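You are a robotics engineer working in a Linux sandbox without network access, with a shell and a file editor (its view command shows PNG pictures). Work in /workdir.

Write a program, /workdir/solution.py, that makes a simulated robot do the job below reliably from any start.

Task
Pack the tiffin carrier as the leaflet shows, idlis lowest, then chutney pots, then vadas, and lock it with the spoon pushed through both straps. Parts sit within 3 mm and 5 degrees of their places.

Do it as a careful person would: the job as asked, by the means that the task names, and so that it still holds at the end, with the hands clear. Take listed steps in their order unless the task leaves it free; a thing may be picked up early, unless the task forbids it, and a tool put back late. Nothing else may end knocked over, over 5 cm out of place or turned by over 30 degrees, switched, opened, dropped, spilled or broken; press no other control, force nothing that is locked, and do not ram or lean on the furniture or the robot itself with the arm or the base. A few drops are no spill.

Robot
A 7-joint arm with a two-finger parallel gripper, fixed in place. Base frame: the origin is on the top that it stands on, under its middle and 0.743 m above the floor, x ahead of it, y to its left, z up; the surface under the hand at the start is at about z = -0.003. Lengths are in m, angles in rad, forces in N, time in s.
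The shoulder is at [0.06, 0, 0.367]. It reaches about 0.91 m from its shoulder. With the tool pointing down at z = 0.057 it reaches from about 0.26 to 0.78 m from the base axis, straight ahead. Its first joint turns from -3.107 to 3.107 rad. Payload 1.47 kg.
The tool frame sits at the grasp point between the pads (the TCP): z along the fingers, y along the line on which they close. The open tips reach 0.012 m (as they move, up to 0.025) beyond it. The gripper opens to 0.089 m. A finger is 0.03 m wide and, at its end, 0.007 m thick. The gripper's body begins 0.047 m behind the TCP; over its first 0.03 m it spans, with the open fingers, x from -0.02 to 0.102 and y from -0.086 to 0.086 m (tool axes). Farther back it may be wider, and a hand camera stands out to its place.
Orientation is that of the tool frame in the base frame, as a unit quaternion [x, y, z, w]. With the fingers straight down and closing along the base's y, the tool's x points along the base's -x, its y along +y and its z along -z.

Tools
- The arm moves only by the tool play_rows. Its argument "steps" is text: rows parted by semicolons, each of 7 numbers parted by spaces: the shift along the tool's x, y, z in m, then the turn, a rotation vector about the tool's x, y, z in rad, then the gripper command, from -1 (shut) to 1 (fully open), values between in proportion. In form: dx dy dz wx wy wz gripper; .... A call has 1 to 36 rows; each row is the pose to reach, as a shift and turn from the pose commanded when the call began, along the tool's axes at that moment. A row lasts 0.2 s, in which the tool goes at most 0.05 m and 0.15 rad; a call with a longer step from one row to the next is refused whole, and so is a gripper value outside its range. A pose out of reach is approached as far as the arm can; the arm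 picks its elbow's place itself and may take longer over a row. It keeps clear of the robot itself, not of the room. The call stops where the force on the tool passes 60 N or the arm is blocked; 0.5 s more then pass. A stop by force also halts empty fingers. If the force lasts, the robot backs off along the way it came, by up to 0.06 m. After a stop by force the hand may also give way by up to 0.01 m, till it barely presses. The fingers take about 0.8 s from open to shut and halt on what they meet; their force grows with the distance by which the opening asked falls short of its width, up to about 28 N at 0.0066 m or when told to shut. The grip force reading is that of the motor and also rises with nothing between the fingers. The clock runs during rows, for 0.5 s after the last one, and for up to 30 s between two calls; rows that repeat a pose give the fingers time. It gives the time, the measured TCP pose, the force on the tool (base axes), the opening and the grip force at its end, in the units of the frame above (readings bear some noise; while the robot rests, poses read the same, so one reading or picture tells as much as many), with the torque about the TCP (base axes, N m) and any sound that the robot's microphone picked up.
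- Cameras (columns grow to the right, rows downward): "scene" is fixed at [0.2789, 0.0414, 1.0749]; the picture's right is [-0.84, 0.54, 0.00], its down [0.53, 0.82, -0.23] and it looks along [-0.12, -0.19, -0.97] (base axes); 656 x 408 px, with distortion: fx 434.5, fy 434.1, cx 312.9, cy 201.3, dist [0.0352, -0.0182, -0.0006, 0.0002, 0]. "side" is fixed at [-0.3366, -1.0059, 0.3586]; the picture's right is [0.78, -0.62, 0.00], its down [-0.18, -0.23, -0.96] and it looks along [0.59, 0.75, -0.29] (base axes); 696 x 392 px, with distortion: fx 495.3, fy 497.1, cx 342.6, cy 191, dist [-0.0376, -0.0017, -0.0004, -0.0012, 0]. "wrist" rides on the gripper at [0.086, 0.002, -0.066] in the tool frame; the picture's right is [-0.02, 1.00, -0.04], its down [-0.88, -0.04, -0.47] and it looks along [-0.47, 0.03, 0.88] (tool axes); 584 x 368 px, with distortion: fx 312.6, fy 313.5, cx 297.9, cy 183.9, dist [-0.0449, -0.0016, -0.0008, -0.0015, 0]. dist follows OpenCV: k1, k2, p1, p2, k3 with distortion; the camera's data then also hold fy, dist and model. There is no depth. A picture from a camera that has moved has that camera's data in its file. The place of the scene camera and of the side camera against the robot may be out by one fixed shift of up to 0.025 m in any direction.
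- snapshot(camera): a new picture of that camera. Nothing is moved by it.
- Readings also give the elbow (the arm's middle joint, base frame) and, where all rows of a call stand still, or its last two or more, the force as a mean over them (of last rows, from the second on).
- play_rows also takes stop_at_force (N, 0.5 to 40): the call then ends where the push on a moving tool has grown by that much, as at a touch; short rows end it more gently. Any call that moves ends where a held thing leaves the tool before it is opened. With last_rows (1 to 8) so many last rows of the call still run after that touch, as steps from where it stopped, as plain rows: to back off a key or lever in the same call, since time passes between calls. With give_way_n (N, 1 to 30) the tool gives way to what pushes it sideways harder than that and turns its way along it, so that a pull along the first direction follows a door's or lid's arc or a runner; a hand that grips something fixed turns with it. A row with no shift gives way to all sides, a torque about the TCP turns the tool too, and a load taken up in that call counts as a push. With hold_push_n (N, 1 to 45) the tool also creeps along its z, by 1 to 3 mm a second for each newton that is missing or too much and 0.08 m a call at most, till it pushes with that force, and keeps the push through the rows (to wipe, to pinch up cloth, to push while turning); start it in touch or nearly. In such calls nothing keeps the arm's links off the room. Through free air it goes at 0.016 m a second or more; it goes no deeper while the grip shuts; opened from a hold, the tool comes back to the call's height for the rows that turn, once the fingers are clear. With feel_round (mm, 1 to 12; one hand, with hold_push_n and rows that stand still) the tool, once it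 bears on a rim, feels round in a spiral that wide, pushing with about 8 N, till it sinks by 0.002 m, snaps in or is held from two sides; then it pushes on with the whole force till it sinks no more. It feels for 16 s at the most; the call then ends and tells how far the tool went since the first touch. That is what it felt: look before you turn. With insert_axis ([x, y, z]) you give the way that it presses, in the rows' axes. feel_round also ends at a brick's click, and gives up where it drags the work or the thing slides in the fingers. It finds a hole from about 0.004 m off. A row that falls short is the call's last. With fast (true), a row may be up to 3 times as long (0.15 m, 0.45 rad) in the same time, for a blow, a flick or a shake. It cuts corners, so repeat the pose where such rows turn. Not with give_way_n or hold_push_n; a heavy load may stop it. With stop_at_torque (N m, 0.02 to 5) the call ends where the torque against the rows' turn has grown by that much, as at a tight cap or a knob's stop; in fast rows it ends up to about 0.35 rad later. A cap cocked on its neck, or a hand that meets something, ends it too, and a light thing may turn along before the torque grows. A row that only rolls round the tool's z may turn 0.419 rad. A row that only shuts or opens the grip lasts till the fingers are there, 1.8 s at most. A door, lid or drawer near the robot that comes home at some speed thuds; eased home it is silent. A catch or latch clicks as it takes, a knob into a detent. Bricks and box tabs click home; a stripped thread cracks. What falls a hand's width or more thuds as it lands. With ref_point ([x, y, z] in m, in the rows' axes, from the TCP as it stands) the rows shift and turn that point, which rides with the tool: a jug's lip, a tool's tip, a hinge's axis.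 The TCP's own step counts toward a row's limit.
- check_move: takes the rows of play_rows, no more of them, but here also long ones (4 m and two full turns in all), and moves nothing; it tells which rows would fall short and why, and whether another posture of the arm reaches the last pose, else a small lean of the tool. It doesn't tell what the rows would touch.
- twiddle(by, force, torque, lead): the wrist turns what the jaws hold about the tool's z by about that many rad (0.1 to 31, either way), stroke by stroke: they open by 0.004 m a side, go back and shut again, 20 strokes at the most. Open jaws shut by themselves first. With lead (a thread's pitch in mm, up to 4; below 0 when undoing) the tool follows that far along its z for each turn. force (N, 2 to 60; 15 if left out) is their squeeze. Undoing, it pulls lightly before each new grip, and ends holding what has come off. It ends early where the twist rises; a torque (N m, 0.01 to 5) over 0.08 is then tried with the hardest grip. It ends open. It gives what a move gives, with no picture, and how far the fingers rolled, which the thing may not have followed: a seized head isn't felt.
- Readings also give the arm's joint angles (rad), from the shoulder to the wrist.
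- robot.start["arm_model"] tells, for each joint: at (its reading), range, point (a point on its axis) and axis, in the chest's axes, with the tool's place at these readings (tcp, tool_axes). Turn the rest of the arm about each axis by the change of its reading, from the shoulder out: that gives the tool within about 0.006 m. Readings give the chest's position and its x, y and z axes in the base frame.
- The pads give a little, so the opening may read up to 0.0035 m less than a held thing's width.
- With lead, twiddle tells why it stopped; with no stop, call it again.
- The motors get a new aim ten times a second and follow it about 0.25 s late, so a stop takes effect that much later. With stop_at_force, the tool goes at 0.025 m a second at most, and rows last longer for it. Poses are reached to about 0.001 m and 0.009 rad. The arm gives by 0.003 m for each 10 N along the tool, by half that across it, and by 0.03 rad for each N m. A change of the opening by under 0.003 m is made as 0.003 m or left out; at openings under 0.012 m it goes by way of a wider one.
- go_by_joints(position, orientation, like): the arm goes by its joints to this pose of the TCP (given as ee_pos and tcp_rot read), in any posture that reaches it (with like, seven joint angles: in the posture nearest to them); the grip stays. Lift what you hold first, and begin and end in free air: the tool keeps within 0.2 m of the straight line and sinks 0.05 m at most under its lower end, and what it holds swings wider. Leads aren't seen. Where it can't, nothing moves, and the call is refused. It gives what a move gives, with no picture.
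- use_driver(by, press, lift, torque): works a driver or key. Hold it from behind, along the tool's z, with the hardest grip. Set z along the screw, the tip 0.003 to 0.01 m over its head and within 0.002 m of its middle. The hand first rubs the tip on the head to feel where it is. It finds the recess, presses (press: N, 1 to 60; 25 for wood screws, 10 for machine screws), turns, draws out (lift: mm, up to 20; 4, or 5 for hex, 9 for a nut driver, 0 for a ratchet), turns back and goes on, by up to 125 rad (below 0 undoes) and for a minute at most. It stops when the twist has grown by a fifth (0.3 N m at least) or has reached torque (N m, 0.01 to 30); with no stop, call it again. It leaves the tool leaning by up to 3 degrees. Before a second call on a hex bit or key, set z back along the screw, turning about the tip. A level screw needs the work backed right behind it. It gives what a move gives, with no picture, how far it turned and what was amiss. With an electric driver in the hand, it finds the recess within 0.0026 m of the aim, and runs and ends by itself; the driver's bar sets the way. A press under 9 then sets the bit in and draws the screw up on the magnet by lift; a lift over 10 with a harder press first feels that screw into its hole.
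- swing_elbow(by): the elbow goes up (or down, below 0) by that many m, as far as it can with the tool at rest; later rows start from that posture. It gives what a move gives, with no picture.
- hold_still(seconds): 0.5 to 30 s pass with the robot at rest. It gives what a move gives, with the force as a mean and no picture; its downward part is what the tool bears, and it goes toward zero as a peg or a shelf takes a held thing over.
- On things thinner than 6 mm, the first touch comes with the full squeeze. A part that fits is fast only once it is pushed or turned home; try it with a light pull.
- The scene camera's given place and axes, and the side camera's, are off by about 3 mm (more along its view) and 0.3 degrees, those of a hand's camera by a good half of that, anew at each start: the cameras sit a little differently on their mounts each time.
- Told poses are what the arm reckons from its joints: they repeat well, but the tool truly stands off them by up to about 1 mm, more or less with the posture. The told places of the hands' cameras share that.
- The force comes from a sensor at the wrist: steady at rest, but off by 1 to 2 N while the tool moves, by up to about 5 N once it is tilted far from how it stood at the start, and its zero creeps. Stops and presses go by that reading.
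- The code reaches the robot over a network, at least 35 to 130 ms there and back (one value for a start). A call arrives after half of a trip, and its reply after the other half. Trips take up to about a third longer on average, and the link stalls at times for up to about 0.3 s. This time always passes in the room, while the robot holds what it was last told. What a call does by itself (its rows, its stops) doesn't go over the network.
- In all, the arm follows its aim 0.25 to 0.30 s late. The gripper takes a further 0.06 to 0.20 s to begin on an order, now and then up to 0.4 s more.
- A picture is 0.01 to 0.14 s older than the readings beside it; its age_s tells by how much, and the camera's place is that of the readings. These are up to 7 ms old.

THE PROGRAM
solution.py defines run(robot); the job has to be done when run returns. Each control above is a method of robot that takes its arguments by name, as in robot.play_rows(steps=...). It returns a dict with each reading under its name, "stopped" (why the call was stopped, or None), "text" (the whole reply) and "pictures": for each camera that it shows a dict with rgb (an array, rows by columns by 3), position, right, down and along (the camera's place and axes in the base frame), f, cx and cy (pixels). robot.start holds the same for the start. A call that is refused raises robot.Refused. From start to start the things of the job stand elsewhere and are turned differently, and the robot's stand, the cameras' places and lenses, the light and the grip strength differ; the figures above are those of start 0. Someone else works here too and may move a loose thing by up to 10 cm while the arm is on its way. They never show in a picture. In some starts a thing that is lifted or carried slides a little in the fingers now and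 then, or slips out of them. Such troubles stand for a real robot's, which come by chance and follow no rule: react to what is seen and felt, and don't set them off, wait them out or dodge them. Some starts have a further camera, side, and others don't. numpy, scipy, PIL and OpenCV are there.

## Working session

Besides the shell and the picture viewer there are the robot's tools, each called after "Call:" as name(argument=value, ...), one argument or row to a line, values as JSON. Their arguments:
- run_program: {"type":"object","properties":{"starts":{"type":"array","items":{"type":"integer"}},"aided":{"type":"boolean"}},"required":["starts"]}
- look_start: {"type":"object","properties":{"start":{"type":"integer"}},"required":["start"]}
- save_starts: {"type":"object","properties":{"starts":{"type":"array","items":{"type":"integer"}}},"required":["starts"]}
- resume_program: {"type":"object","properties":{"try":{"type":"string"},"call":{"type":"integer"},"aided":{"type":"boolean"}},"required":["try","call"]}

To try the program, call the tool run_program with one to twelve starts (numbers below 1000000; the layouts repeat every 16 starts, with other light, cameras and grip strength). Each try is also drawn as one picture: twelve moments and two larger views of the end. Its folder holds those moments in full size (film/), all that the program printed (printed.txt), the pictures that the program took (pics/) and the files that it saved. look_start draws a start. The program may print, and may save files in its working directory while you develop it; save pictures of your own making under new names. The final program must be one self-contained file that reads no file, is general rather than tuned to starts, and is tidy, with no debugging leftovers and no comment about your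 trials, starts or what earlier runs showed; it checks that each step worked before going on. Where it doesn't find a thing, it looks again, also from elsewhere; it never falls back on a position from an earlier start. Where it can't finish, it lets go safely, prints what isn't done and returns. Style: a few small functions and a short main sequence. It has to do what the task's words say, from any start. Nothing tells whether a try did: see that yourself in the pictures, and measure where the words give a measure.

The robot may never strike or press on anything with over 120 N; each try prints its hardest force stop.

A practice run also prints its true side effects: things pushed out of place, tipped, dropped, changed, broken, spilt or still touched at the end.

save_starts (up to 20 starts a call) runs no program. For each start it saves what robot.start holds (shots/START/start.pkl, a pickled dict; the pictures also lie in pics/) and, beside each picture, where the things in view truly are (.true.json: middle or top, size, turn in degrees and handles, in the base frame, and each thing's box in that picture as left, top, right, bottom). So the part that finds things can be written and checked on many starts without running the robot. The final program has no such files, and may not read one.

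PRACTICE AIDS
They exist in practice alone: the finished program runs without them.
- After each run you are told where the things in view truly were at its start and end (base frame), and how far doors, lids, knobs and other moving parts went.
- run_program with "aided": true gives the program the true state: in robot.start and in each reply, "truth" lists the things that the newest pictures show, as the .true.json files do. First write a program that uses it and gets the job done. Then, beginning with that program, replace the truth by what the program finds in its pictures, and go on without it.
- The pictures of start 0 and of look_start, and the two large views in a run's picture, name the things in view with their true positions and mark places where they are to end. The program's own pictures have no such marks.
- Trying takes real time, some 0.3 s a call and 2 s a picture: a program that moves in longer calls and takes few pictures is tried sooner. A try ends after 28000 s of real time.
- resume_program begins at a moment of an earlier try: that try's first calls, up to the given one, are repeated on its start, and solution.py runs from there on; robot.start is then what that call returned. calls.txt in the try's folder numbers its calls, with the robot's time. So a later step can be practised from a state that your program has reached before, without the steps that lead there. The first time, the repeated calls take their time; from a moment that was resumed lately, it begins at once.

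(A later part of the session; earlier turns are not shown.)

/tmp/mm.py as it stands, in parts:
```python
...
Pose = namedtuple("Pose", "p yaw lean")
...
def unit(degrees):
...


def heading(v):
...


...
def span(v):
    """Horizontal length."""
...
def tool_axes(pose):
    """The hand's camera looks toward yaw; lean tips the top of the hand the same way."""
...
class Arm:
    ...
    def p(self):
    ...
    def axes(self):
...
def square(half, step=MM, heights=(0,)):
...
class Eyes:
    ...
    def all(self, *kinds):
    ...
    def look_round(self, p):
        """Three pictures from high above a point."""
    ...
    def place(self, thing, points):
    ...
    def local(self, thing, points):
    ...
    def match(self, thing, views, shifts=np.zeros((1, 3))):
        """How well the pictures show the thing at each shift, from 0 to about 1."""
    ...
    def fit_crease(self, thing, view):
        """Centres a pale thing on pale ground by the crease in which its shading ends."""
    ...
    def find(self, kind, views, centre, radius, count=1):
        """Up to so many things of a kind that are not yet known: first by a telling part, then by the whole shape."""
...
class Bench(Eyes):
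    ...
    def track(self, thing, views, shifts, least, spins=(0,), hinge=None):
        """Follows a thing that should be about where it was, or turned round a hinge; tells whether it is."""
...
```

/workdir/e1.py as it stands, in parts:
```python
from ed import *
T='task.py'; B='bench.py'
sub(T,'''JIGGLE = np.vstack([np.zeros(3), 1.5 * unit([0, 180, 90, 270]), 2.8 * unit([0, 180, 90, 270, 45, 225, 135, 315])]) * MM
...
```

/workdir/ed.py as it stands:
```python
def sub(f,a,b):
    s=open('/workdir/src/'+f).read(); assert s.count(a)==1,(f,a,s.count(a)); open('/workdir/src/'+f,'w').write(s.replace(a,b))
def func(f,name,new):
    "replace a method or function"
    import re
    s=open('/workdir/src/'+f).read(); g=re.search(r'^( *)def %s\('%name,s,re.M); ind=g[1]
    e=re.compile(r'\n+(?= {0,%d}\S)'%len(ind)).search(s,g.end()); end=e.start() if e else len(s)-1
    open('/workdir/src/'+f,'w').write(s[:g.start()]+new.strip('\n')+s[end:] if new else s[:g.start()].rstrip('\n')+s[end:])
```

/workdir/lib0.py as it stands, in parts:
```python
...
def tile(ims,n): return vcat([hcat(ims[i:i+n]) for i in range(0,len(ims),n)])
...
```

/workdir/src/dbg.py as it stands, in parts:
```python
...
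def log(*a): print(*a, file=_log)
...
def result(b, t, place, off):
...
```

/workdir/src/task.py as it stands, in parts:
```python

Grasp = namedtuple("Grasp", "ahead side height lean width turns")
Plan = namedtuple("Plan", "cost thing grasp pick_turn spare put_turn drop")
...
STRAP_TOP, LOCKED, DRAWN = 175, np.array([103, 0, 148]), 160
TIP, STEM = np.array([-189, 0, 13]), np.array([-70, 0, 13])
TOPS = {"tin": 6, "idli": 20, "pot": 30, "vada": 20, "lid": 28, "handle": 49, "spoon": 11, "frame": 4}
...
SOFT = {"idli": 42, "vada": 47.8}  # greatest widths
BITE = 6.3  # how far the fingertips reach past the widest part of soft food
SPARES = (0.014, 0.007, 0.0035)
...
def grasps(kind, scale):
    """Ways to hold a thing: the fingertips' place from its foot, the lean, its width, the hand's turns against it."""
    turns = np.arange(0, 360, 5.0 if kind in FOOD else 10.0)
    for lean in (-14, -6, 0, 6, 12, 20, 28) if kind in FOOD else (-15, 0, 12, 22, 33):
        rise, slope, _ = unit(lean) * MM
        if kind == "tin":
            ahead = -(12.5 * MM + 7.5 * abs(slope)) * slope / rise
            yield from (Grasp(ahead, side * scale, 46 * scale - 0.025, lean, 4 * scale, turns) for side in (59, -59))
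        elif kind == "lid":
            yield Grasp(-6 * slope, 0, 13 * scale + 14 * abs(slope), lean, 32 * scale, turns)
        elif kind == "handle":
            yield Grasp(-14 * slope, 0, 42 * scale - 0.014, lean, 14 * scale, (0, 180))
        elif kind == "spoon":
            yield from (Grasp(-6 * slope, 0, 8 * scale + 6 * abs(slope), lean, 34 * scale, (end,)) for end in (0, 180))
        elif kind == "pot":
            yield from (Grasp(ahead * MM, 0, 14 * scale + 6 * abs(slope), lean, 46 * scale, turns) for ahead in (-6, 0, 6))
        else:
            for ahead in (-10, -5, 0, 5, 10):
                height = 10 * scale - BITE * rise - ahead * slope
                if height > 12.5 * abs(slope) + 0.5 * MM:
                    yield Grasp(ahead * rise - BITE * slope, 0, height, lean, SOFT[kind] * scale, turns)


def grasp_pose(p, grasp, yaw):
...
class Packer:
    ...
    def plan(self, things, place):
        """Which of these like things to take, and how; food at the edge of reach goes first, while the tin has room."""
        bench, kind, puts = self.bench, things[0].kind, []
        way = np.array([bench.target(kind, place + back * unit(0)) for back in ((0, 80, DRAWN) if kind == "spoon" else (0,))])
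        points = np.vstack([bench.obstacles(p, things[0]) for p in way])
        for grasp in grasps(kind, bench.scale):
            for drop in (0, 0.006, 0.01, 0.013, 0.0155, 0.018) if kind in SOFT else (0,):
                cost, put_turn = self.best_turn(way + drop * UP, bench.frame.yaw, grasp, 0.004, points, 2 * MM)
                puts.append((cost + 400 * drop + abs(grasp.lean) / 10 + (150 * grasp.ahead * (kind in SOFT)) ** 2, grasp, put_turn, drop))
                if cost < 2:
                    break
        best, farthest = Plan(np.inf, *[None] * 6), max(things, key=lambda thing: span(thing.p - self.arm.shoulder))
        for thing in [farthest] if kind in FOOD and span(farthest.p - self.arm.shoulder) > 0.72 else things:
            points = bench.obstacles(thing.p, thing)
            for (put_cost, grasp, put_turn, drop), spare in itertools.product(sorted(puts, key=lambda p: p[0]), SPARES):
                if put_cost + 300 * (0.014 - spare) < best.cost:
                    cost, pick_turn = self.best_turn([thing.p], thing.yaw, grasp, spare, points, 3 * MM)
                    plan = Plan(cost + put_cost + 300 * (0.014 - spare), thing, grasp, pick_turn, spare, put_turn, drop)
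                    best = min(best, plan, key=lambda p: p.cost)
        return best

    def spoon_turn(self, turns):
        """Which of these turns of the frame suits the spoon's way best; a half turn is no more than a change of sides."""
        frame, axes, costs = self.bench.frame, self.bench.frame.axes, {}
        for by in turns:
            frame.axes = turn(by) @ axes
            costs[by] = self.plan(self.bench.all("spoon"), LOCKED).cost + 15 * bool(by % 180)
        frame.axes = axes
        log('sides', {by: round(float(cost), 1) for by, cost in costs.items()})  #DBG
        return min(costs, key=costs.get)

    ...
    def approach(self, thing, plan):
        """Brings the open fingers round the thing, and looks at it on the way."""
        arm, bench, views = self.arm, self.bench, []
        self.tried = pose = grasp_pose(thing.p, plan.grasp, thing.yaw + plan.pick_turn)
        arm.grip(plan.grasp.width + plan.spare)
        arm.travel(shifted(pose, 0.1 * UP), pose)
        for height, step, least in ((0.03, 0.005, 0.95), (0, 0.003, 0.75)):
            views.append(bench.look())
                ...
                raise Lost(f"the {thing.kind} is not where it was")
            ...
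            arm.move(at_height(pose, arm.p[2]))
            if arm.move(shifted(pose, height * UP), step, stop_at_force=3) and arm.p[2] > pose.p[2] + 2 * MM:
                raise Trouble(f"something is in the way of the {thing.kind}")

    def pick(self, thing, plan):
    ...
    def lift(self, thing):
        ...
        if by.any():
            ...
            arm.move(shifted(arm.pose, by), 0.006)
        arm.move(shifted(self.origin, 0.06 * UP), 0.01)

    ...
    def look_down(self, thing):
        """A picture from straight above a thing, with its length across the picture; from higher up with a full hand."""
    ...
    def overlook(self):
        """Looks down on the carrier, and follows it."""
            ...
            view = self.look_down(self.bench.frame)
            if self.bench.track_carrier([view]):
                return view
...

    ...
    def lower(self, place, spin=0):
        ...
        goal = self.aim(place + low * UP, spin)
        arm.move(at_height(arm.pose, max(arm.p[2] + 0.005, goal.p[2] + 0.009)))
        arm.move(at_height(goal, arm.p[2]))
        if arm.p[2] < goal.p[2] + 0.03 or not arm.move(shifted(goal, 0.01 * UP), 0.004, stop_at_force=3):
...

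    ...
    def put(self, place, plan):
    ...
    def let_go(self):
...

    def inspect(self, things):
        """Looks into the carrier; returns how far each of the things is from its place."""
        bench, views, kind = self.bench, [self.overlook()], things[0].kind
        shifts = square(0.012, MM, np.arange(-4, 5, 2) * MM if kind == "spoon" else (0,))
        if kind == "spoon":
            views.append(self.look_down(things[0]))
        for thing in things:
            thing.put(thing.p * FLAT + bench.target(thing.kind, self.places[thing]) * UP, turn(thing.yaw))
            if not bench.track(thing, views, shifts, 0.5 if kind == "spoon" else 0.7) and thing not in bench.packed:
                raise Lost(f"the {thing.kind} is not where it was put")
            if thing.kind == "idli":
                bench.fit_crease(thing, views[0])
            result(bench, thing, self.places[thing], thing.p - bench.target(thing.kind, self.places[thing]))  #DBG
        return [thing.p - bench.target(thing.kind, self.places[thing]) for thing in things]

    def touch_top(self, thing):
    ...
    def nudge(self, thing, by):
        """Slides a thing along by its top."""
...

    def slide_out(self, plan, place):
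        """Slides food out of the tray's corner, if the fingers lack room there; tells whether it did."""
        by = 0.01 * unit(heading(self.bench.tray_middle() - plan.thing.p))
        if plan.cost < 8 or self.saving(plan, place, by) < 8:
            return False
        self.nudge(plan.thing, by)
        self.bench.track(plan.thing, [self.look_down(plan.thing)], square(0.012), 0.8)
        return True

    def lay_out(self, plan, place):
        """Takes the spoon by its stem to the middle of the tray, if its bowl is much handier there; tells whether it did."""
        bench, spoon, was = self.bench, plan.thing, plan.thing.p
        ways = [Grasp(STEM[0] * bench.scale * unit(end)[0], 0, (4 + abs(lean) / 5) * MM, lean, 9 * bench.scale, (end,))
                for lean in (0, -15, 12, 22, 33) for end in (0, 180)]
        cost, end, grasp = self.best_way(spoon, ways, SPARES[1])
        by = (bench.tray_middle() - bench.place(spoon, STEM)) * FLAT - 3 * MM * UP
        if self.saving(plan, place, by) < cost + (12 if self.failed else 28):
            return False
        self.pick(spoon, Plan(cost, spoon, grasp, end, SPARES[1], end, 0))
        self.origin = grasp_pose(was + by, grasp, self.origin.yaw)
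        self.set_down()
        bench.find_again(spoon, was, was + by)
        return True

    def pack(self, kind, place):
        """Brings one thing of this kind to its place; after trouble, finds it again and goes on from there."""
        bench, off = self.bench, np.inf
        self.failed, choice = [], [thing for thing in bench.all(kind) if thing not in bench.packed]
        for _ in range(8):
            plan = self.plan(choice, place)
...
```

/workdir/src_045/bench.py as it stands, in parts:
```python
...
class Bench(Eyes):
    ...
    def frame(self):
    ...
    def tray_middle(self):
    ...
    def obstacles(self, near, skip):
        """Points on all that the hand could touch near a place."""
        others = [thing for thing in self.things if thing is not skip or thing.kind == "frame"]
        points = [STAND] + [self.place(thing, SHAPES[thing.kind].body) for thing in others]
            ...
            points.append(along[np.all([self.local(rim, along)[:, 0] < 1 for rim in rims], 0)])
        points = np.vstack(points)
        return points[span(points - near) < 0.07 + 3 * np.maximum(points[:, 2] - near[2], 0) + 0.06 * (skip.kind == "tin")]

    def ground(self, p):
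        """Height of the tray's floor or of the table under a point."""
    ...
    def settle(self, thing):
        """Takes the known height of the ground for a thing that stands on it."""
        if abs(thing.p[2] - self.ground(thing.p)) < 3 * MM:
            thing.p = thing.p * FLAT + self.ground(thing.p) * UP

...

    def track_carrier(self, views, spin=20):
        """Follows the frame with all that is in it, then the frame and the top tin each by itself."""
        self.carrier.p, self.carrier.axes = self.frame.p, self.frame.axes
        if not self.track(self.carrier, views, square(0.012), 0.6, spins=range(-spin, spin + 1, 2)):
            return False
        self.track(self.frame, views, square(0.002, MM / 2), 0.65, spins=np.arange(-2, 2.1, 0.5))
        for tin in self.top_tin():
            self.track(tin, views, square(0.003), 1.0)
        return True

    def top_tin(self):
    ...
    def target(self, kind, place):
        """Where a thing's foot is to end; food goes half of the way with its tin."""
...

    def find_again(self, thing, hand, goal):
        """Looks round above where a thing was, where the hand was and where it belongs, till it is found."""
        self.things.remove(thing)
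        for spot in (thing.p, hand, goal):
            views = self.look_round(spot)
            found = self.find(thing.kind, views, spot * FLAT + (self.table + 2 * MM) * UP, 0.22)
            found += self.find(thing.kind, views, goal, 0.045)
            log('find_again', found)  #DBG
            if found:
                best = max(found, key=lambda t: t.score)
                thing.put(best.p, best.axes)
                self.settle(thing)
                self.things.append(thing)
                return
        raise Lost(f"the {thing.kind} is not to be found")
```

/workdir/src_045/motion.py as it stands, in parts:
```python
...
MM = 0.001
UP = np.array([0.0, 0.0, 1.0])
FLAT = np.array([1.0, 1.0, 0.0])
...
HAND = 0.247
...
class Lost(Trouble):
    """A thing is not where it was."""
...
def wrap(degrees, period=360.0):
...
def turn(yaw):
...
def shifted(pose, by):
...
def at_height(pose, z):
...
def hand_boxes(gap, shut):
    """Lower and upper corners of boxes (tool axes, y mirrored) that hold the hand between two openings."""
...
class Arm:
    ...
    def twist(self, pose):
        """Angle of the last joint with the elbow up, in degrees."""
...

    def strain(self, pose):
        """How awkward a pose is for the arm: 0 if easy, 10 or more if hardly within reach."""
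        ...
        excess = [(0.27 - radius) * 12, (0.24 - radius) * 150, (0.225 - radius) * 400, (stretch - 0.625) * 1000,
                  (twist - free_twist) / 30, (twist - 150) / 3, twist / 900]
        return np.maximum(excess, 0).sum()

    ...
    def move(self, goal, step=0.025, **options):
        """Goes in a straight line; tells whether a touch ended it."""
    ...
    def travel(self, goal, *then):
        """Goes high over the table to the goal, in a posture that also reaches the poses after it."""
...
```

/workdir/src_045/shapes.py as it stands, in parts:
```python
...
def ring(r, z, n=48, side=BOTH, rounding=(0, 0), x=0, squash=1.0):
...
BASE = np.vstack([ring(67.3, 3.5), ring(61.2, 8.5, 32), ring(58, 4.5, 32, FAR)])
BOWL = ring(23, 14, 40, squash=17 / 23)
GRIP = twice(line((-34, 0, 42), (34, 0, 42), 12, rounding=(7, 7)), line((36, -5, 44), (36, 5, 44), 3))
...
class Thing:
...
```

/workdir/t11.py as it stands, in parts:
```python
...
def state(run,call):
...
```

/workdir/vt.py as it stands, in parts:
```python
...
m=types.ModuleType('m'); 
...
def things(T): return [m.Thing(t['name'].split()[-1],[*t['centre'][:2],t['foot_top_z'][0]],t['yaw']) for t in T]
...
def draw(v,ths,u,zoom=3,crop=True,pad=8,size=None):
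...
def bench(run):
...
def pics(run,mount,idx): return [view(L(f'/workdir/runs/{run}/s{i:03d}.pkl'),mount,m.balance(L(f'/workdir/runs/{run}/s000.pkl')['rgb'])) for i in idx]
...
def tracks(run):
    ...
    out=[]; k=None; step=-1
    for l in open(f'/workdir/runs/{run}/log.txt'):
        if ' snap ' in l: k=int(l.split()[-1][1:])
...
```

View /tmp/a.png

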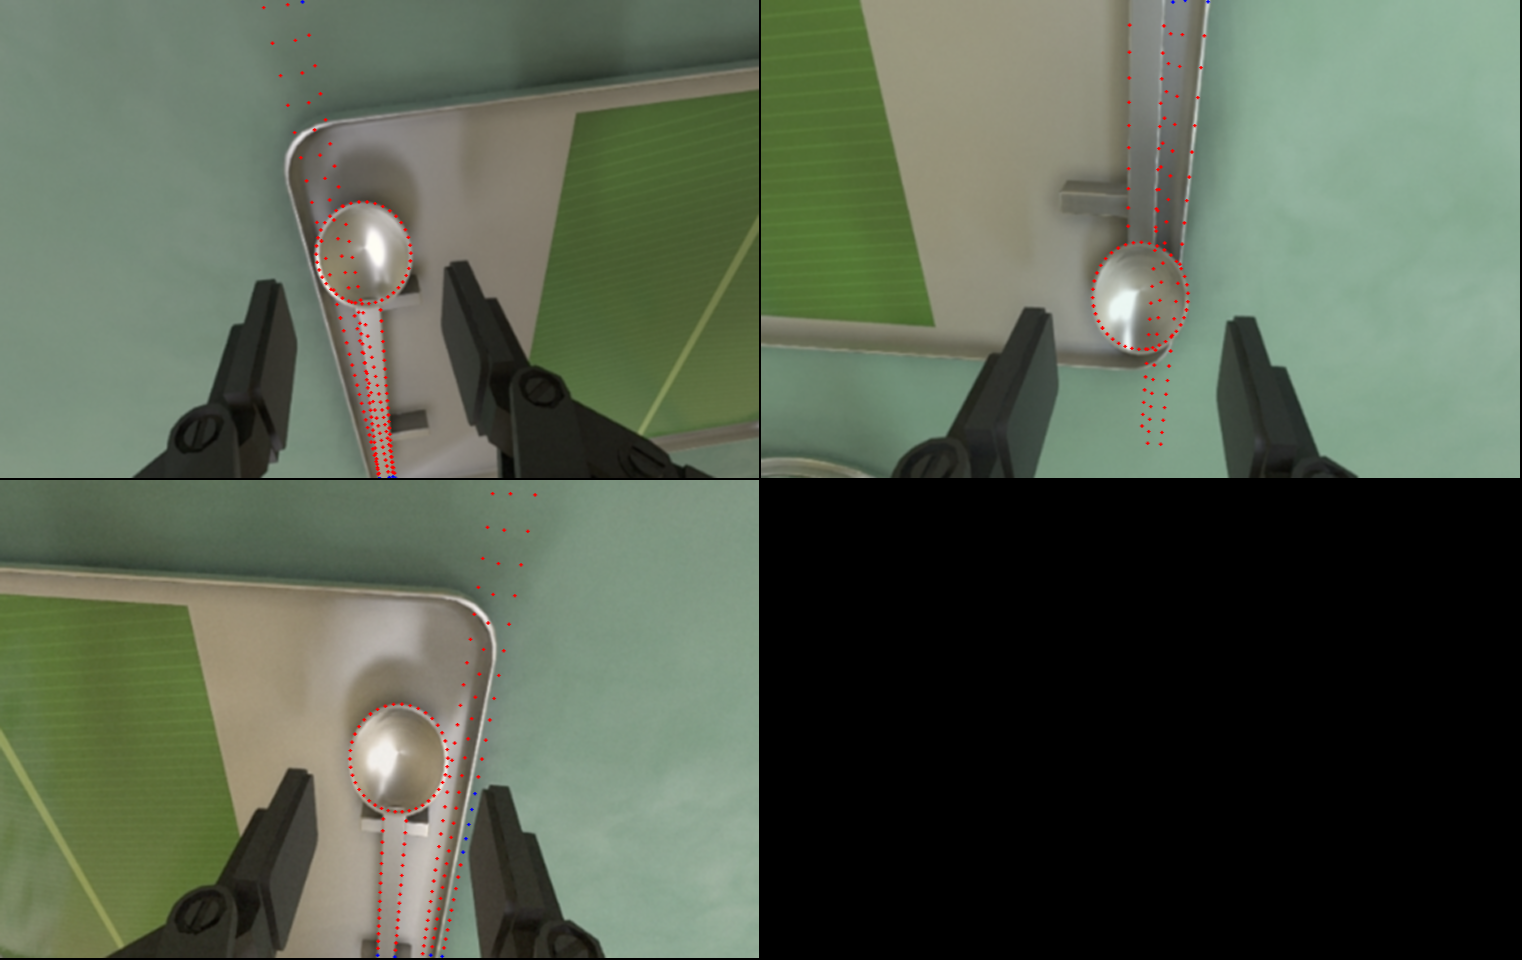

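```bash
cd /workdir && cat > t52.py <<'E'
from lib0 import *
ims=[cv2.resize(cv2.imread(glob.glob(f'shots/{s}/pics/*scene.png')[0]),(400,250),interpolation=cv2.INTER_AREA) for s in (0,1,2,3,4,37,6,7,8,9,10,11,12,13,14,15)]
cv2.imwrite('/tmp/a.png',tile(ims,4))
E
python3 t52.py && echo ok
```

```text
ok
```

View /tmp/a.png

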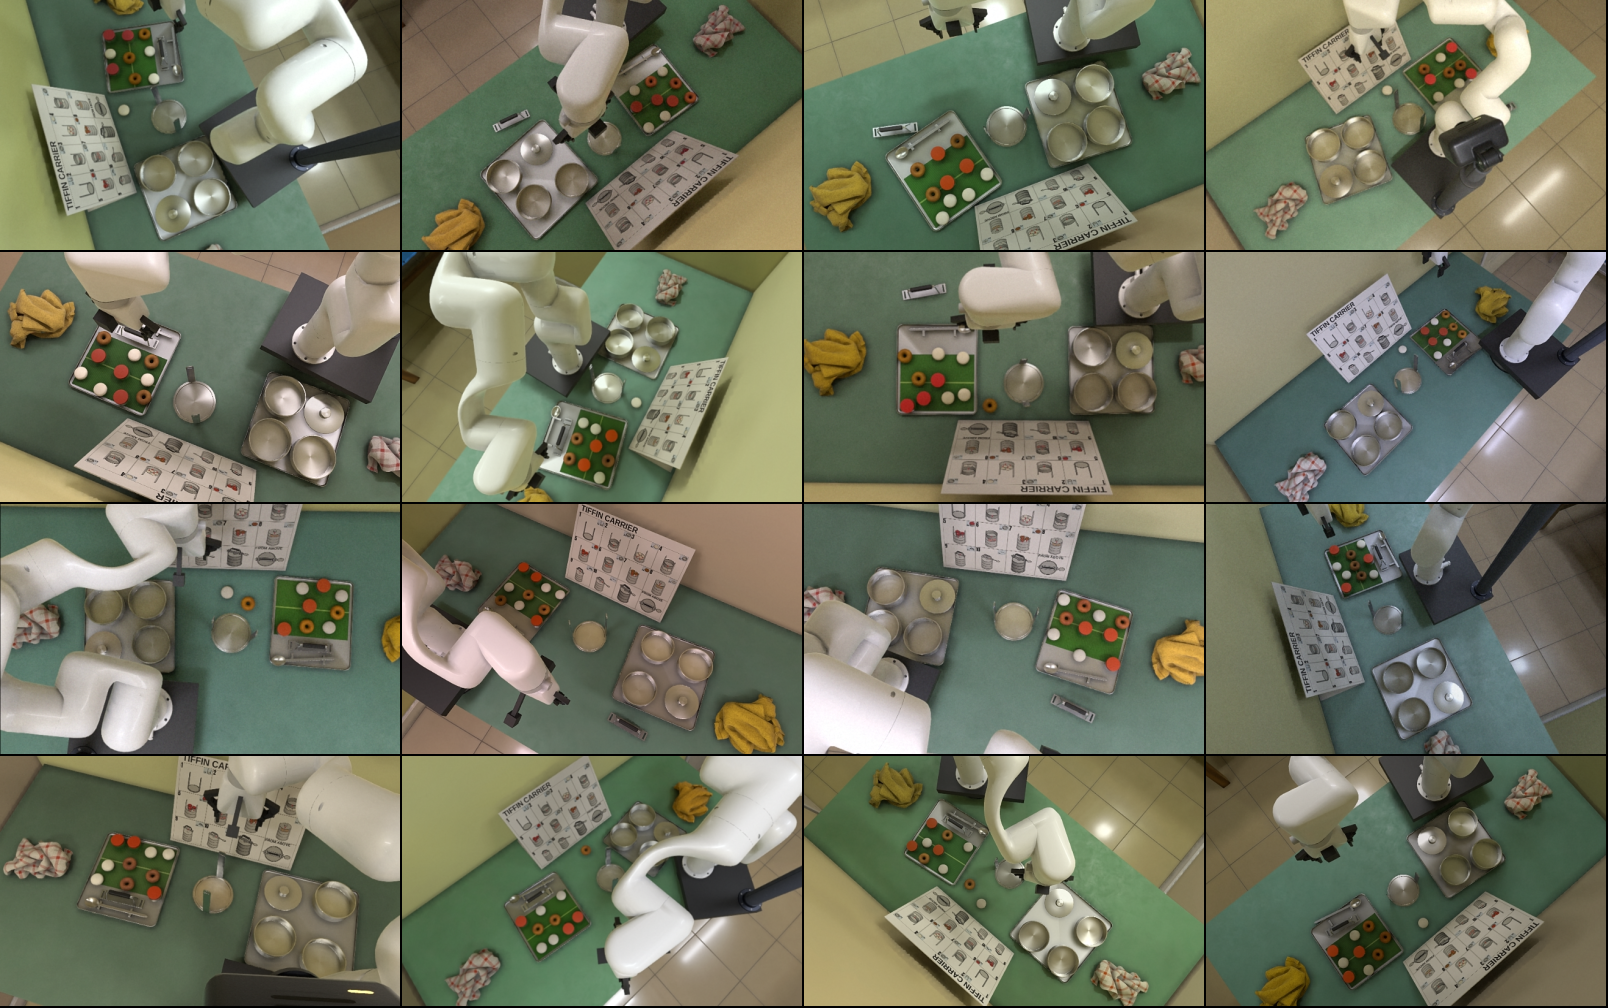

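```bash
cd /workdir && cp -r src src_046 && cat > t53.py <<'E'
from vt import *
R=[]
for f in sorted(glob.glob('runs/046_start*')):
    run=f[5:]; a=bench(run).arm
    for l in open(f+'/log.txt'):
        g=re.match(r'   #(\d+) play.*?t\d+ \[([^]]*)\] y(\S+) l(\S+) .* q \[([^]]*)\]',l)
        if g:
            pose=m.Pose(np.array(g[2].split(),float)/1e3,float(g[3]),float(g[4])); q=np.array(g[5].split(),float)
            if pose.p[2]>.2: continue
            z=m.tool_axes(pose)[:,2]; v=pose.p-m.HAND*z-a.shoulder; out=m.unit(m.heading(v))
            R.append((m.span(v),v[2],z@out,z@m.unit(m.heading(v)+90),q[5],q[2],q[4],int(run[9:]),int(g[1])))
R=np.array(R); S=R[(abs(R[:,3])<.08)&(abs(R[:,5])<.3)&(R[:,0]<.45)]
X=np.c_[np.ones(len(S)),S[:,:3]]; c=np.linalg.lstsq(X,S[:,4],rcond=None)[0]; print(c,np.std(X@c-S[:,4]),len(S))
P=np.hypot(np.c_[np.ones(len(R)),R[:,:3]]@c,R[:,3])
for lo,hi in ((0,.1),(.1,.2),(.2,.3),(.3,.4),(.4,.5),(.5,.7)):
    k=(P>=lo)&(P<hi); print(lo,k.sum(),np.percentile(abs(R[k,4]),[5,50,95]) if k.any() else '',sorted(set(R[k,7].astype(int).tolist())))
E
python3 t53.py
```

```text
[-0.01  1.15  3.33 -1.24] 0.04351945808571483 1062
0 339 [0.  0.1 0.6] [22, 23, 27, 30, 32, 33, 34, 36, 41, 47]
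0.1 461 [0.1 0.2 0.4] [22, 23, 27, 30, 32, 33, 34, 36, 41, 47]
0.2 557 [0.2 0.3 0.7] [22, 23, 27, 30, 32, 33, 34, 36, 41, 47]
0.3 499 [0.3 0.4 0.8] [22, 23, 27, 30, 32, 33, 34, 36, 41, 47]
0.4 401 [0.4 0.6 0.9] [22, 23, 27, 30, 32, 33, 34, 36, 41, 47]
0.5 648 [0.5 0.6 0.9] [22, 23, 27, 30, 32, 33, 34, 36, 41, 47]
```

```bash
cd /workdir && k=$(grep -B1 "PLAN tin" runs/046_start30/log.txt | grep STATE | tail -1 | cut -d' ' -f2); Q=1 ./lg 046_start30 $((k+16)) $((k+60)) | grep -v hold | sed -E 's/ g[0-9.]+\/[0-9.]+//' | cut -c1-150 | head -50; for r in runs/046_start*; do echo "$(basename $r) $(awk '/^PLAN (tin|lid|handle)/{split($2,a,"[");printf " |%s", a[1]} /^seat/{printf " %s",$2}' $r/log.txt)"; done
```

```text
 #955 play 10 [688.5 477.3 329.8] y-140.1 l33.1 F [0.9, 0.2, -0.7] q [0.6 0.8 0. 1.1 0. 0.6 -0.1] 
 #956 go_b [468. 258.6 329.7] y-150.2 l32.7 F [0.8, 0.0, -0.8] q [0.6 -0.3 -0. 2.5 -0.1 0.3 0.1] 
 #958 play 5 [468.9 259.5 229.6] y-150.1 l33.0 F [0.1, 0.5, -0.5] q [0.4 0. 0. 2.6 -0.7 -0.1 0.6] 
 #960 snap s097
track tin[499.9 210.7 187.1] y-10.1 t0.5 s0.34 by [0.5 -1.2 -2.5] ERR [-0.1 -3.3 -1.9] tilt1 was0.14 +0
shows 0.28 ERR [-0.4 -0.5 0.5] dyaw-0.3
 #961 play 4 [468.2 259.8 212.7] y-150.1 l32.8 F [0.8, -0.3, 0.0] q [0.6 0.1 -0.2 2.5 -1.1 -0.1 1.] 
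 #963 play 1 [468.3 259.3 216.9] y-150.1 l33.0 F [1.1, -0.3, -0.1] q [0.6 0.1 -0.2 2.5 -1. -0.1 0.9] 
 #964 play 1 [468.2 259.6 216.7] y-150.2 l33.0 F [0.6, -0.2, -0.8] q [0.6 0.1 -0.2 2.5 -1. -0.1 0.9] 
 #965 play 24 @3 [469. 258.8 190.2] y-150.2 l32.8 F [0.3, -0.3, -1.1] q [0.5 0.2 -0.2 2.3 -1.9 -0.1 1.8] TOUCH9
seat 77.8 [0.8 0.1 0.]
 #967 play 4 [470.2 260. 208.6] y-150.2 l33.6 F [2.2, 0.1, 0.9] q [0.6 0.1 -0.2 2.5 -1.4 -0.1 1.3] 
 #969 snap s098
track tin[497.8 210.1 154.8] y-10.1 t0.7 s0.13 by [1.5 -0.2 -7.5] ERR [-6.2 -4.9 -10.2] tilt6 was0.09 +0
SLID 0.11 ERR [-7.4 -4.7 -10.2] tilt6
 #970 play 1 [472.7 260. 216.2] y-150.3 l33.8 F [3.8, 0.8, 2.5] q [0.5 0.1 -0.2 2.5 -1.2 -0.1 1.1] 
 #971 play 1 [466.3 258.7 215.1] y-150.3 l32.6 F [1.4, -0.3, 1.6] q [0.5 0.1 -0.1 2.5 -1. -0.1 0.9] 
 #972 play 21 @3 [466. 259.2 128.6] y-150.0 l32.4 F [0.6, -0.1, -0.8] q [0.1 0.4 0.3 2.3 -2.4 0.1 2.3] 
 #973 play 6 @3 [468.5 259. 121.5] y-150.0 l33.2 F [0.8, 0.1, -0.7] q [0.1 0.4 0.3 2.3 -2.4 0.1 2.3] 
seat 1.6 [0.9 0. 0.]
 #976 play 1 [468.6 259. 121.8] y-150.0 l33.2 F [0.85, 0.03, -0.08] q [0.1 0.4 0.3 2.3 -2.4 0.1 2.3] 
 #978 play 4 [469. 259.2 151.7] y-150.1 l33.1 F [0.9, -0.1, 0.1] q [0.2 0.3 0.3 2.3 -2.3 0. 2.2] 
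 #979 play 4 [468.4 258.2 249.8] y-150.2 l33.2 F [1.0, -0.3, 0.3] q [0.6 -0.1 -0.1 2.6 -0.3 -0. 0.3] 
 #980 play 1 [468.9 258.9 250.4] y-150.2 l33.1 F [0.85, -0.02, 0.12] q [0.6 -0.1 -0. 2.6 -0.3 0. 0.3] 
 pose c0.0 294 [0.055 0. 0.26 18. 0.089]
 #981 play 4 [468.3 259.1 330.2] y-150.2 l33.1 F [0.8, 0.1, 0.3] q [0.6 -0.3 -0.1 2.5 -0.2 0.3 0.2] 
 #982 go_b [439.5 207.3 329.9] y-176.3 l18.0 F [0.4, 0.4, -0.1] q [0.5 -0.3 0. 2.4 -0.2 0.7 0.6] 
 #984 play 3 [440.5 208.4 263.4] y-176.2 l18.0 F [0.8, 0.3, -0.3] q [0.5 -0.2 0.1 2.5 -0.3 0.5 0.7] 
 #986 snap s099
track frame[499.5 212.7 -7.5] y-115.7 s0.29 by [0.9 1.1 -0.] ERR [-0.5 -0.3 0.5] dyaw0.3 was0.08 +10
track frame[499.4 212.7 -7.5] y-115.7 s0.29 by [-0. 0. -0.] ERR [-0.6 -0.3 0.5] dyaw0.3 was0.30 +0
LOST tin[502.3 213.7 34.5] y-85.6 s0.20 by [2.2 1.1 0.] ERR [3.3 2.7 0.5] was0.11 +0
track tin[500.7 212. 72.8] y-10.0 s0.37 by [1.3 0.6 0.] ERR [0.7 -1. 1.8] tilt4 was0.35 +0
RESULT tin seen [1.2 -0.7 0.] 1.4 TRUE [0. 0. -1.2] 1.2 tilt4
NUDGE tin [-1.2 0.7 -0.]
 pose c0.0 220.0 [-0.005 0. 0.0057 0. 0.]
 #987 play 1 [440.4 208.2 263.6] y-176.2 l18.0 F [0.69, 0.4, -0.24] q [0.5 -0.2 0.1 2.5 -0.3 0.5 0.7] 
 #988 play 3 [439.9 207.9 330.2] y-176.1 l18.0 F [0.7, 0.2, -0.3] q [0.5 -0.3 0.1 2.4 -0.2 0.7 0.6] 
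 #989 go_b [505.4 213.4 329.8] y-150.0 l-0.2 F [0.7, 0.5, -0.5] q [0.5 0.1 -0.1 1.9 0. 1.1 -0.1] 
 #991 play 4 [505.2 215.6 250.5] y-150.0 l-0.2 F [1.0, 0.8, -0.2] q [0.5 0.2 -0. 2.1 0. 0.9 -0.1] 
 #992 play 28 @2 [505.1 214.8 114.4] y-150.0 l-0.1 F [0.7, 0.7, -0.3] q [0.5 0.4 -0. 2.1 0. 0.6 -0.1] 
 #994 play 8 @1.5 [505.2 214. 106.9] y-150.0 l-0.1 F [0.6, 0.4, 0.0] q [0.5 0.5 -0. 2.1 0. 0.5 -0.1] TOUCH8
 #996 play 1 [505.3 214. 106.9] y-150.0 l-0.1 F [0.9, 0.5, -0.2] q [0.5 0.5 -0. 2.1 0. 0.5 -0.1] 
 #998 play 1 [505.4 214.1 106.9] y-150.0 l-0.1 F [0.2, 0.0, 1.9] q [0.5 0.5 -0. 2.1 0. 0.5 -0.1] 
046_start22  |tin 2.3 |tin 2.0 |tin 1.9 |lid 1.1 0.2 |handle 0.9
046_start23  |tin 2.2 |tin 2.0 |tin 1.9 |lid 0.1 |handle 0.3
046_start27  |tin 2.0 |tin 2.6 |tin 2.1 |lid 7.2 0.2 |handle 1.2
046_start30  |tin 1.9 |tin 1.6 |tin 77.8 1.6 |lid 4.0 3.9 1.9 -0.2 |handle 1.8
046_start32  |tin 2.6 |tin 2.5 |tin 2.2 |lid 0.9 |handle 1.2
046_start33  |tin 3.6 1.5 |tin 1.5 |tin 1.8 |lid -0.3 |handle 1.1
046_start34  |tin 1.6 |tin 2.1 |tin 1.6 |lid 1.7 2.2 0.4 |handle 0.3
046_start36  |tin 2.3 |tin 1.9 |tin 2.3 |lid 2.1 2.2 -0.1 |handle 23.0 23.0 1.0
046_start41  |tin 2.0 |tin 1.8 |tin 2.5 3.0 |lid 19.8 0.3 |handle 0.9
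046_start47  |tin 1.7 |tin 2.4 |tin 2.3 |lid 2.2 0.5 |handle 1.4
```

```bash
cd /workdir && cat >> t53.py <<'E'
S=R[(abs(R[:,3])<.08)&(abs(R[:,5])<.3)]
r,h,s=S[:,:3].T; r=r-.076*np.sqrt(1-s*s); h=h-.076*s; d=np.hypot(r,h)
b=np.arctan2(r,-h)-np.arccos(np.clip((d*d+.0348)/(.7026*d),0,1))-np.arcsin(s)
e=S[:,4]-b; print('geo',np.percentile(e,[5,50,95]),np.percentile(e[S[:,0]>.45],[5,50,95]))
r,h,s=S[:,:3].T
X=np.c_[np.ones(len(S)),np.arctan2(h,r),r,r*r,s]; c=np.linalg.lstsq(X,S[:,4],rcond=None)[0]; print(c,np.std(X@c-S[:,4]))
E
python3 t53.py | tail -2
```

```text
geo [-0.27 -0.22 -0.18] [-0.27 -0.22 -0.18]
[ 0.61  1.18 -1.93  3.75 -1.16] 0.03934049987198489
```

```bash
cd /workdir && python3 - <<'E'
from ed import *
sub('shapes.py','BOWL = ring(23, 14, 40, squash=17 / 23)','BOWL = ring(24, 14, 40, squash=17 / 24)')
E
cat > t54.py <<'E'
from t11 import *
for run,ks,spot in (('046_start30',(134,135,136),(.394,-.007,0)),('046_start32',(97,98,99),(.075,-.388,0)),('046_start32',(105,106,107),(.29,-.62,0))):
    b=state(run,L(f'runs/{run}/s{ks[0]:03d}.pkl')['call']); vs=pics(run,b.mount,ks); b.things.remove(b.all('spoon')[0]); print(run,'table %.1f'%(b.table*1e3))
    for h in (2,-4,-10):
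        t0=time.time()
        for t in b.find('spoon',vs,np.array(spot)+(b.table+h/1e3)*m.UP,.22,3):
            s=b.match(m.Thing('bowl',t.p,t.yaw),vs)[0]; a=repr(t)
            b.track(t,vs,m.square(.002,.001,np.arange(-4,5,2)*.001),0,range(-8,9),(t.p,t.axes[:,1]))
            print('  ',h,a,'bowl %.2f'%s,'->',t,'all %.2f'%b.match(t,vs)[0],'pitch %.1f roll %.1f'%tuple(np.degrees(t.axes[2,:2])))
E
python3 t54.py
```

```text
046_start30 table -7.5
   2 spoon[295.3 -34.4  -6.8] y-133.1 t0.0 s0.46 bowl 0.24 -> spoon[295.1 -32.6 -14. ] y-134.2 t4.9 s0.54 all 0.61 pitch -4.7 roll 1.4
   -4 spoon[294.7 -33.4 -12.1] y-132.9 t0.0 s0.46 bowl 0.38 -> spoon[294.9 -32.5 -14.5] y-134.3 t5.0 s0.54 all 0.62 pitch -4.9 roll 0.9
   -10 spoon[293.2 -32.7 -18.1] y-132.7 t0.0 s0.45 bowl 0.46 -> spoon[293.3 -32.9 -17.6] y-132.5 t1.0 s0.23 all 0.46 pitch 0.7 roll 0.7
046_start32 table -3.6
   2 spoon[ 293.5 -614.     0.3] y-113.4 t0.0 s0.46 bowl 0.19 -> spoon[ 293.5 -614.     0.3] y-113.4 t0.0 s0.00 all 0.46 pitch -0.0 roll 0.0
   -4 spoon[  34.1 -352.3  -14.6] y73.8 t0.0 s0.53 bowl 0.23 -> spoon[  33.9 -352.1  -15.6] y73.8 t1.2 s0.47 all 0.53 pitch -0.4 roll 1.1
   -4 spoon[ 299.5 -618.3   -6.2] y-113.5 t0.0 s0.42 bowl 0.19 -> spoon[ 299.5 -618.3   -6.2] y-113.5 t0.0 s0.00 all 0.42 pitch -0.0 roll 0.0
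   -10 spoon[  34.2 -352.2  -14.8] y73.8 t0.0 s0.53 bowl 0.23 -> spoon[  33.9 -352.1  -15.6] y73.8 t1.2 s0.46 all 0.54 pitch -0.4 roll 1.1
   -10 spoon[ 305.7 -627.   -14.5] y-113.6 t0.0 s0.41 bowl 0.17 -> spoon[ 305.7 -627.   -14.5] y-113.6 t0.0 s0.00 all 0.41 pitch -0.0 roll 0.0
046_start32 table -3.6
```

```bash
cd /workdir && cat > t55.py <<'E'
from t11 import *
ims=[]
for run,ks,p,y in (('046_start30',(134,135,136),(294.9,-32.5,-14.5),-134.3),('046_start32',(97,98,99),(33.9,-352.1,-15.6),73.8)):
    b=bench(run)
    for v in pics(run,b.mount,ks): ims.append(draw(v,[m.Thing('bowl',np.array(p)/1e3,y)],b,size=300,pad=14))
cv2.imwrite('/tmp/a.png',tile(ims,3))
E
python3 t55.py && echo ok
```

```text
ok
```

View /tmp/a.png

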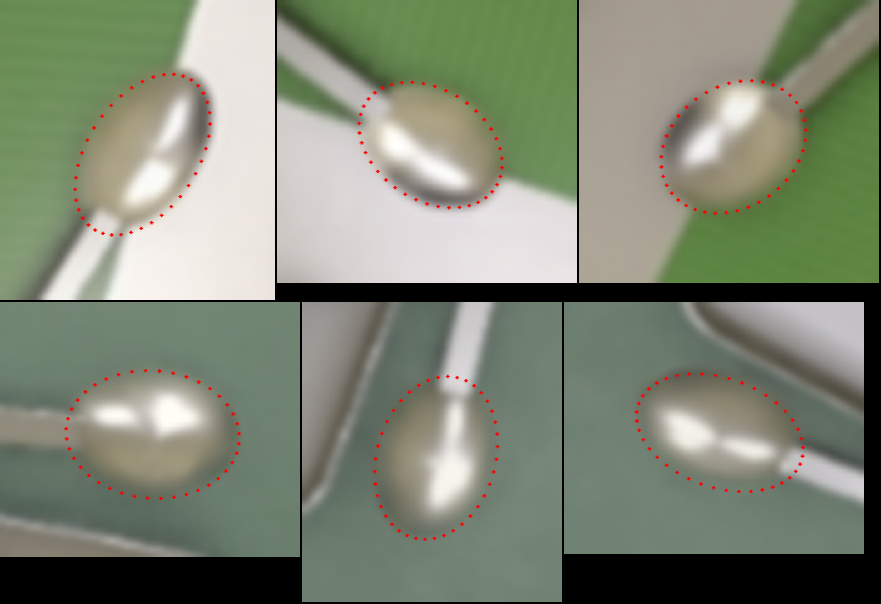

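```bash
cd /workdir && cat ed.py && python3 - <<'E'
from ed import *
# motion: wrist bend
sub('motion.py','''    def strain(self, pose):''','''    def bend(self, pose):
        """How far (rad) the wrist stays from straight, where the hand wobbles, on its way down to a pose."""
        z = tool_axes(pose)[:, 2]
        v = pose.p - HAND * z - self.shoulder
        out, aside, _ = z @ turn(heading(v))
        radius, heights = span(v) + 0.076 * z[2], v[2] - 0.076 * out + np.array([0, 0.1])
        d = np.hypot(radius, heights)
        forearm = np.arctan2(radius, -heights) - np.arccos(np.minimum((d * d + 0.035) / (0.703 * d), 1)) - 0.22
        return np.hypot(np.clip(0, *sorted(forearm - np.arcsin(out))), aside)

    def strain(self, pose):''')
sub('motion.py','(twist - 150) / 3, twist / 900]','(twist - 150) / 3, twist / 900, (0.25 - self.bend(pose)) * 10]')
# bench
func('bench.py','tray_middle','''    def tray_near(self, p):
        """The middle and the rims of the nearest tray."""
        middles = [sum(rim.axes[:, 0] * (rim.axes[:, 0] @ rim.p) for rim in rims) / 2 for rims in self.trays]
        return min(zip(middles, self.trays), key=lambda tray: span(tray[0] - p))

    def perches(self, spoon):
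        """The spoon as it would lie across each rim of its tray, with the bowl free outside."""
        middle, rims = self.tray_near(spoon.p)
        perches = [Thing("spoon", self.place(rim, [30, self.local(rim, middle)[1], 2.5])) for rim in rims]
        for perch, rim in zip(perches, rims):
            perch.axes = rim.axes @ Rotation.from_euler("y", -3, degrees=True).as_matrix()
        return perches
''')
sub('bench.py','''        points = np.vstack(points)
        return points[span''','''        if skip.kind == "spoon":
            points.append([p + (self.ground(p) - 2 * MM) * UP for p in near * FLAT + square(0.03, 0.006)])
        points = np.vstack(points)
        return points[span''')
sub('bench.py','''        others = [thing for thing in self.things if thing is not skip or thing.kind == "frame"]''',
'''        gone = self.all("spoon") if skip.kind == "spoon" else [skip]
        others = [thing for thing in self.things if thing not in gone or thing.kind == "frame"]''')
func('bench.py','track_carrier','''    def track_carrier(self, views, spin=20):
        """Follows the frame with all that is in it; while it is open, also the frame and the top tin by themselves."""
        self.carrier.p, self.carrier.axes = self.frame.p, self.frame.axes
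        found = self.track(self.carrier, views, square(0.012), 0.6, spins=range(-spin, spin + 1, 2))
        if found and self.all("lid")[0] not in self.packed:
            self.track(self.frame, views, square(0.002, MM / 2), 0.65, spins=np.arange(-2, 2.1, 0.5))
            for tin in self.top_tin():
                self.track(tin, views, square(0.003), 1.0)
        return found
''')
func('bench.py','find_again','''    def find_again(self, thing, hand, goal):
        """Looks round above where a thing was, where the hand was and where it belongs, till it is found."""
        self.things.remove(thing)
        for spot in (thing.p, hand, goal, self.tray_near(hand)[0]):
            views = self.look_round(spot)
            found = self.find(thing.kind, views, goal, 0.045)
            for height in (2, -4, -10) if thing.kind == "spoon" else (2,):
                found += self.find(thing.kind, views, spot * FLAT + (self.table + height * MM) * UP, 0.22)
            for spoon in found if thing.kind == "spoon" else ():
                self.track(spoon, views, square(0.002, MM, np.arange(-4, 5, 2) * MM), 0, range(-8, 9), (spoon.p, spoon.axes[:, 1]))
            log('find_again', found)  #DBG
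            if found:
                best = max(found, key=lambda other: self.match(other, views)[0])
                thing.put(best.p, best.axes)
                self.settle(thing)
                return self.things.append(thing)
        raise Lost(f"the {thing.kind} is not to be found")
''')
sub('bench.py','if abs(thing.p[2] - self.ground(thing.p)) < 3 * MM:','if abs(thing.p[2] - self.ground(thing.p)) < 3 * MM and thing.tilt < 1.5:')
# task
sub('task.py','"ahead side height lean width turns")','"ahead side height lean width turns flaw", defaults=[0])')
sub('task.py','np.array([-70, 0, 13])','np.array([-85, 0, 13])')
sub('task.py','''            yield from (Grasp(-6 * slope, 0, 8 * scale + 6 * abs(slope), lean, 34 * scale, (end,)) for end in (0, 180))
''','''            for depth, end in itertools.product((13, 9, 5), (0, 180)):
                yield Grasp(-depth * slope, 0, 14 * scale - depth * rise, lean, 34 * scale, (end,), 2 * (13 - depth))
''')
sub('task.py','''                height = 10 * scale - BITE * rise - ahead * slope
                if height > 12.5 * abs(slope) + 0.5 * MM:
                    yield Grasp(ahead * rise - BITE * slope, 0, height, lean, SOFT[kind] * scale, turns)''',
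'''                ahead, height = shift * rise - BITE * slope, 10 * scale - BITE * rise - shift * slope
                if height > 12.5 * abs(slope) + 0.5 * MM:
                    yield Grasp(ahead, 0, height, lean, SOFT[kind] * scale, turns, (150 * ahead) ** 2)''')
sub('task.py','for ahead in (-10, -5, 0, 5, 10):','for shift in (-10, -5, 0, 5, 10):')
sub('task.py',' + (150 * grasp.ahead * (kind in SOFT)) ** 2, grasp',' + grasp.flaw, grasp')
sub('task.py','''        frame, axes, costs = self.bench.frame, self.bench.frame.axes, {}
        for by in turns:
            frame.axes = turn(by) @ axes
            costs[by] = self.plan(self.bench.all("spoon"), LOCKED).cost''','''        frame, axes, costs = self.bench.frame, self.bench.frame.axes, {}
        for by in turns:
            frame.axes = turn(by) @ axes
            costs[by] = self.plan(self.bench.perches(*self.bench.all("spoon")), LOCKED).cost''')
sub('task.py','arm.move(shifted(self.origin, 0.06 * UP), 0.01)','arm.move(shifted(self.origin, (0.02 if thing.kind == "spoon" else 0.06) * UP), 0.01)')
sub('task.py','heading(self.bench.tray_middle() - plan.thing.p)','heading(self.bench.tray_near(plan.thing.p)[0] - plan.thing.p)')
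sub('task.py','''        arm.move(at_height(arm.pose, max(arm.p[2] + 0.005, goal.p[2] + 0.009)))
        arm.move(at_height(goal, arm.p[2]))''','''        arm.move(at_height(arm.pose, max(arm.p[2] + 0.005, goal.p[2] + 0.009)), 0.004)
        arm.move(at_height(goal, arm.p[2]), 0.004)''')
func('task.py','inspect','''    def inspect(self, things):
        """Looks into the carrier; returns how far each of the things is from its place."""
        bench, views = self.bench, [self.overlook()]
        for thing in things:
            thing.put(thing.p * FLAT + bench.target(thing.kind, self.places[thing]) * UP, turn(thing.yaw))
            if thing.kind == "spoon":
                thing.p = thing.p - 1.5 * MM * UP
                views.append(self.look_down(thing))
            if not bench.track(thing, views, square(0.012), 0.5 if thing.kind == "spoon" else 0.7) and thing not in bench.packed:
                raise Lost(f"the {thing.kind} is not where it was put")
            if thing.kind == "idli":
                bench.fit_crease(thing, views[0])
            result(bench, thing, self.places[thing], thing.p - bench.target(thing.kind, self.places[thing]))  #DBG
        return [thing.p - bench.target(thing.kind, self.places[thing]) for thing in things]
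''')
func('task.py','saving','')
func('task.py','slide_out','''    def slide_out(self, plan, place):
        """Slides food out of the tray's corner, if the fingers lack room there; tells whether it did."""
        thing, was = plan.thing, plan.thing.p
        by = 0.01 * unit(heading(self.bench.tray_near(was)[0] - was))
        thing.p = was + by
        better, thing.p = plan.cost > 8 and self.plan([thing], place).cost < plan.cost - 8, was
        if better:
            self.nudge(thing, by)
            self.bench.track(thing, [self.look_down(thing)], square(0.012), 0.8)
        return better

    def stem_ways(self, spoon, perch):
        """Ways to take the spoon by its stem to a perch, with a turn over the tray's middle: cost, grasp and poses."""
        bench, stem = self.bench, self.bench.place(spoon, STEM)
        points = np.vstack([bench.obstacles(bench.place(thing, STEM), spoon) for thing in (spoon, perch)])
        for lean, end in itertools.product((0, -15, 12, 22, 33), (0, 180)):
            height = max(stem[2] - 0.004, bench.ground(stem) + abs(lean) / 4700) - spoon.p[2]
            grasp = Grasp(STEM[0] * bench.scale * unit(end)[0], 0, height, lean, 9 * bench.scale, (end,))
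            a, b = (grasp_pose(thing.p, grasp, thing.yaw + end) for thing in (spoon, perch))
            over = bench.tray_near(stem)[0] + (max(a.p[2], b.p[2]) + 0.02) * UP
            way = [a, *[Pose(over, a.yaw + k * wrap(b.yaw - a.yaw), lean) for k in (0, 0.5, 1)], at_height(b, over[2]), b]
            cost = max(self.cost(pose, hand_boxes(grasp.width + SPARES[1], grasp.width), points, 3 * MM) for pose in way)
            yield cost + abs(lean) / 10 + sum(np.diff([self.arm.twist(pose) / 70 for pose in way]) ** 2), grasp, way
''')
func('task.py','lay_out','''    def lay_out(self, plan, place):
        """Lays the spoon across a rim of the tray, if its bowl can be held better there; tells whether it did."""
        arm, bench, spoon, ways = self.arm, self.bench, plan.thing, []
        for perch in bench.perches(spoon):
            cost, grasp, way = min(self.stem_ways(spoon, perch), key=lambda way: way[0])
            ways.append((cost + self.plan([perch], place).cost, grasp, way, perch))
            log('   perch %.1f %.1f' % (cost, ways[-1][0]), perch, grasp.lean, grasp.turns)  #DBG
        cost, grasp, way, perch = min(ways, key=lambda way: way[0])
        if cost > plan.cost - 3:
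            return False
        self.pick(spoon, Plan(cost, spoon, grasp, *grasp.turns, SPARES[1], None, 0))
        if span(arm.p - way[1].p) > 0.15:
            arm.travel(*way[1:])
        for self.tried in way[1:-1]:
            arm.move(self.tried, 0.012)
        arm.move(way[-1], 0.002, stop_at_force=2)
        self.let_go()
        spoon.put(perch.p, perch.axes)
        return True
''')
sub('task.py','''arm.p[2] > pose.p[2] + 2 * MM:''','''arm.p[2] > pose.p[2] + 2.5 * MM:''')
E
grep -n "saving\|tray_middle" src/{task,bench}.py; cat t35.py
```

```text
def sub(f,a,b):
    s=open('/workdir/src/'+f).read(); assert s.count(a)==1,(f,a,s.count(a)); open('/workdir/src/'+f,'w').write(s.replace(a,b))
def func(f,name,new):
    "replace a method or function"
    import re
    s=open('/workdir/src/'+f).read(); g=re.search(r'^( *)def %s\('%name,s,re.M); ind=g[1]
    e=re.compile(r'\n+(?= {0,%d}\S)'%len(ind)).search(s,g.end()); end=e.start() if e else len(s)-1
    open('/workdir/src/'+f,'w').write(s[:g.start()]+new.strip('\n')+s[end:] if new else s[:g.start()].rstrip('\n')+s[end:])
from t29 import *
R=layouts()
if len(sys.argv)>1: R={int(d.split('start')[1]):d[5:] for a in sys.argv[1:] for d in glob.glob(f'runs/{a}*')}
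for n,run in sorted(R.items()):
    k=packer(run); b=k.bench; sp=b.all('spoon')[0]; o=[]; m.log=lambda *a:o.append(' '.join(map(str,a))); t=time.time()
    k.choose_side(); by=k.spoon_turn(m.SWIVELS); b.frame.axes=m.turn(by)@b.frame.axes; h=b.all('handle')[0]; h.axes=b.frame.axes; p=k.plan([sp],m.LOCKED)
    pk=k.best_turn([sp.p],sp.yaw,p.grasp,p.spare,b.obstacles(sp.p,sp),.003)[0]; st=k.arm.strain(m.grasp_pose(sp.p,p.grasp,sp.yaw+p.pick_turn))
    k.pick=lambda *a:1/0; did=''
    try: k.lay_out(p,m.LOCKED)
    except ZeroDivisionError: did='LAY'
    print(n,by,'c%.0f (pick %.0f strain %.0f) lean%d %s r%.0f'%(p.cost,pk,st,p.grasp.lean,p.grasp.turns,1000*m.span(sp.p-k.arm.shoulder)),*o[2:],did,flush=True)
```

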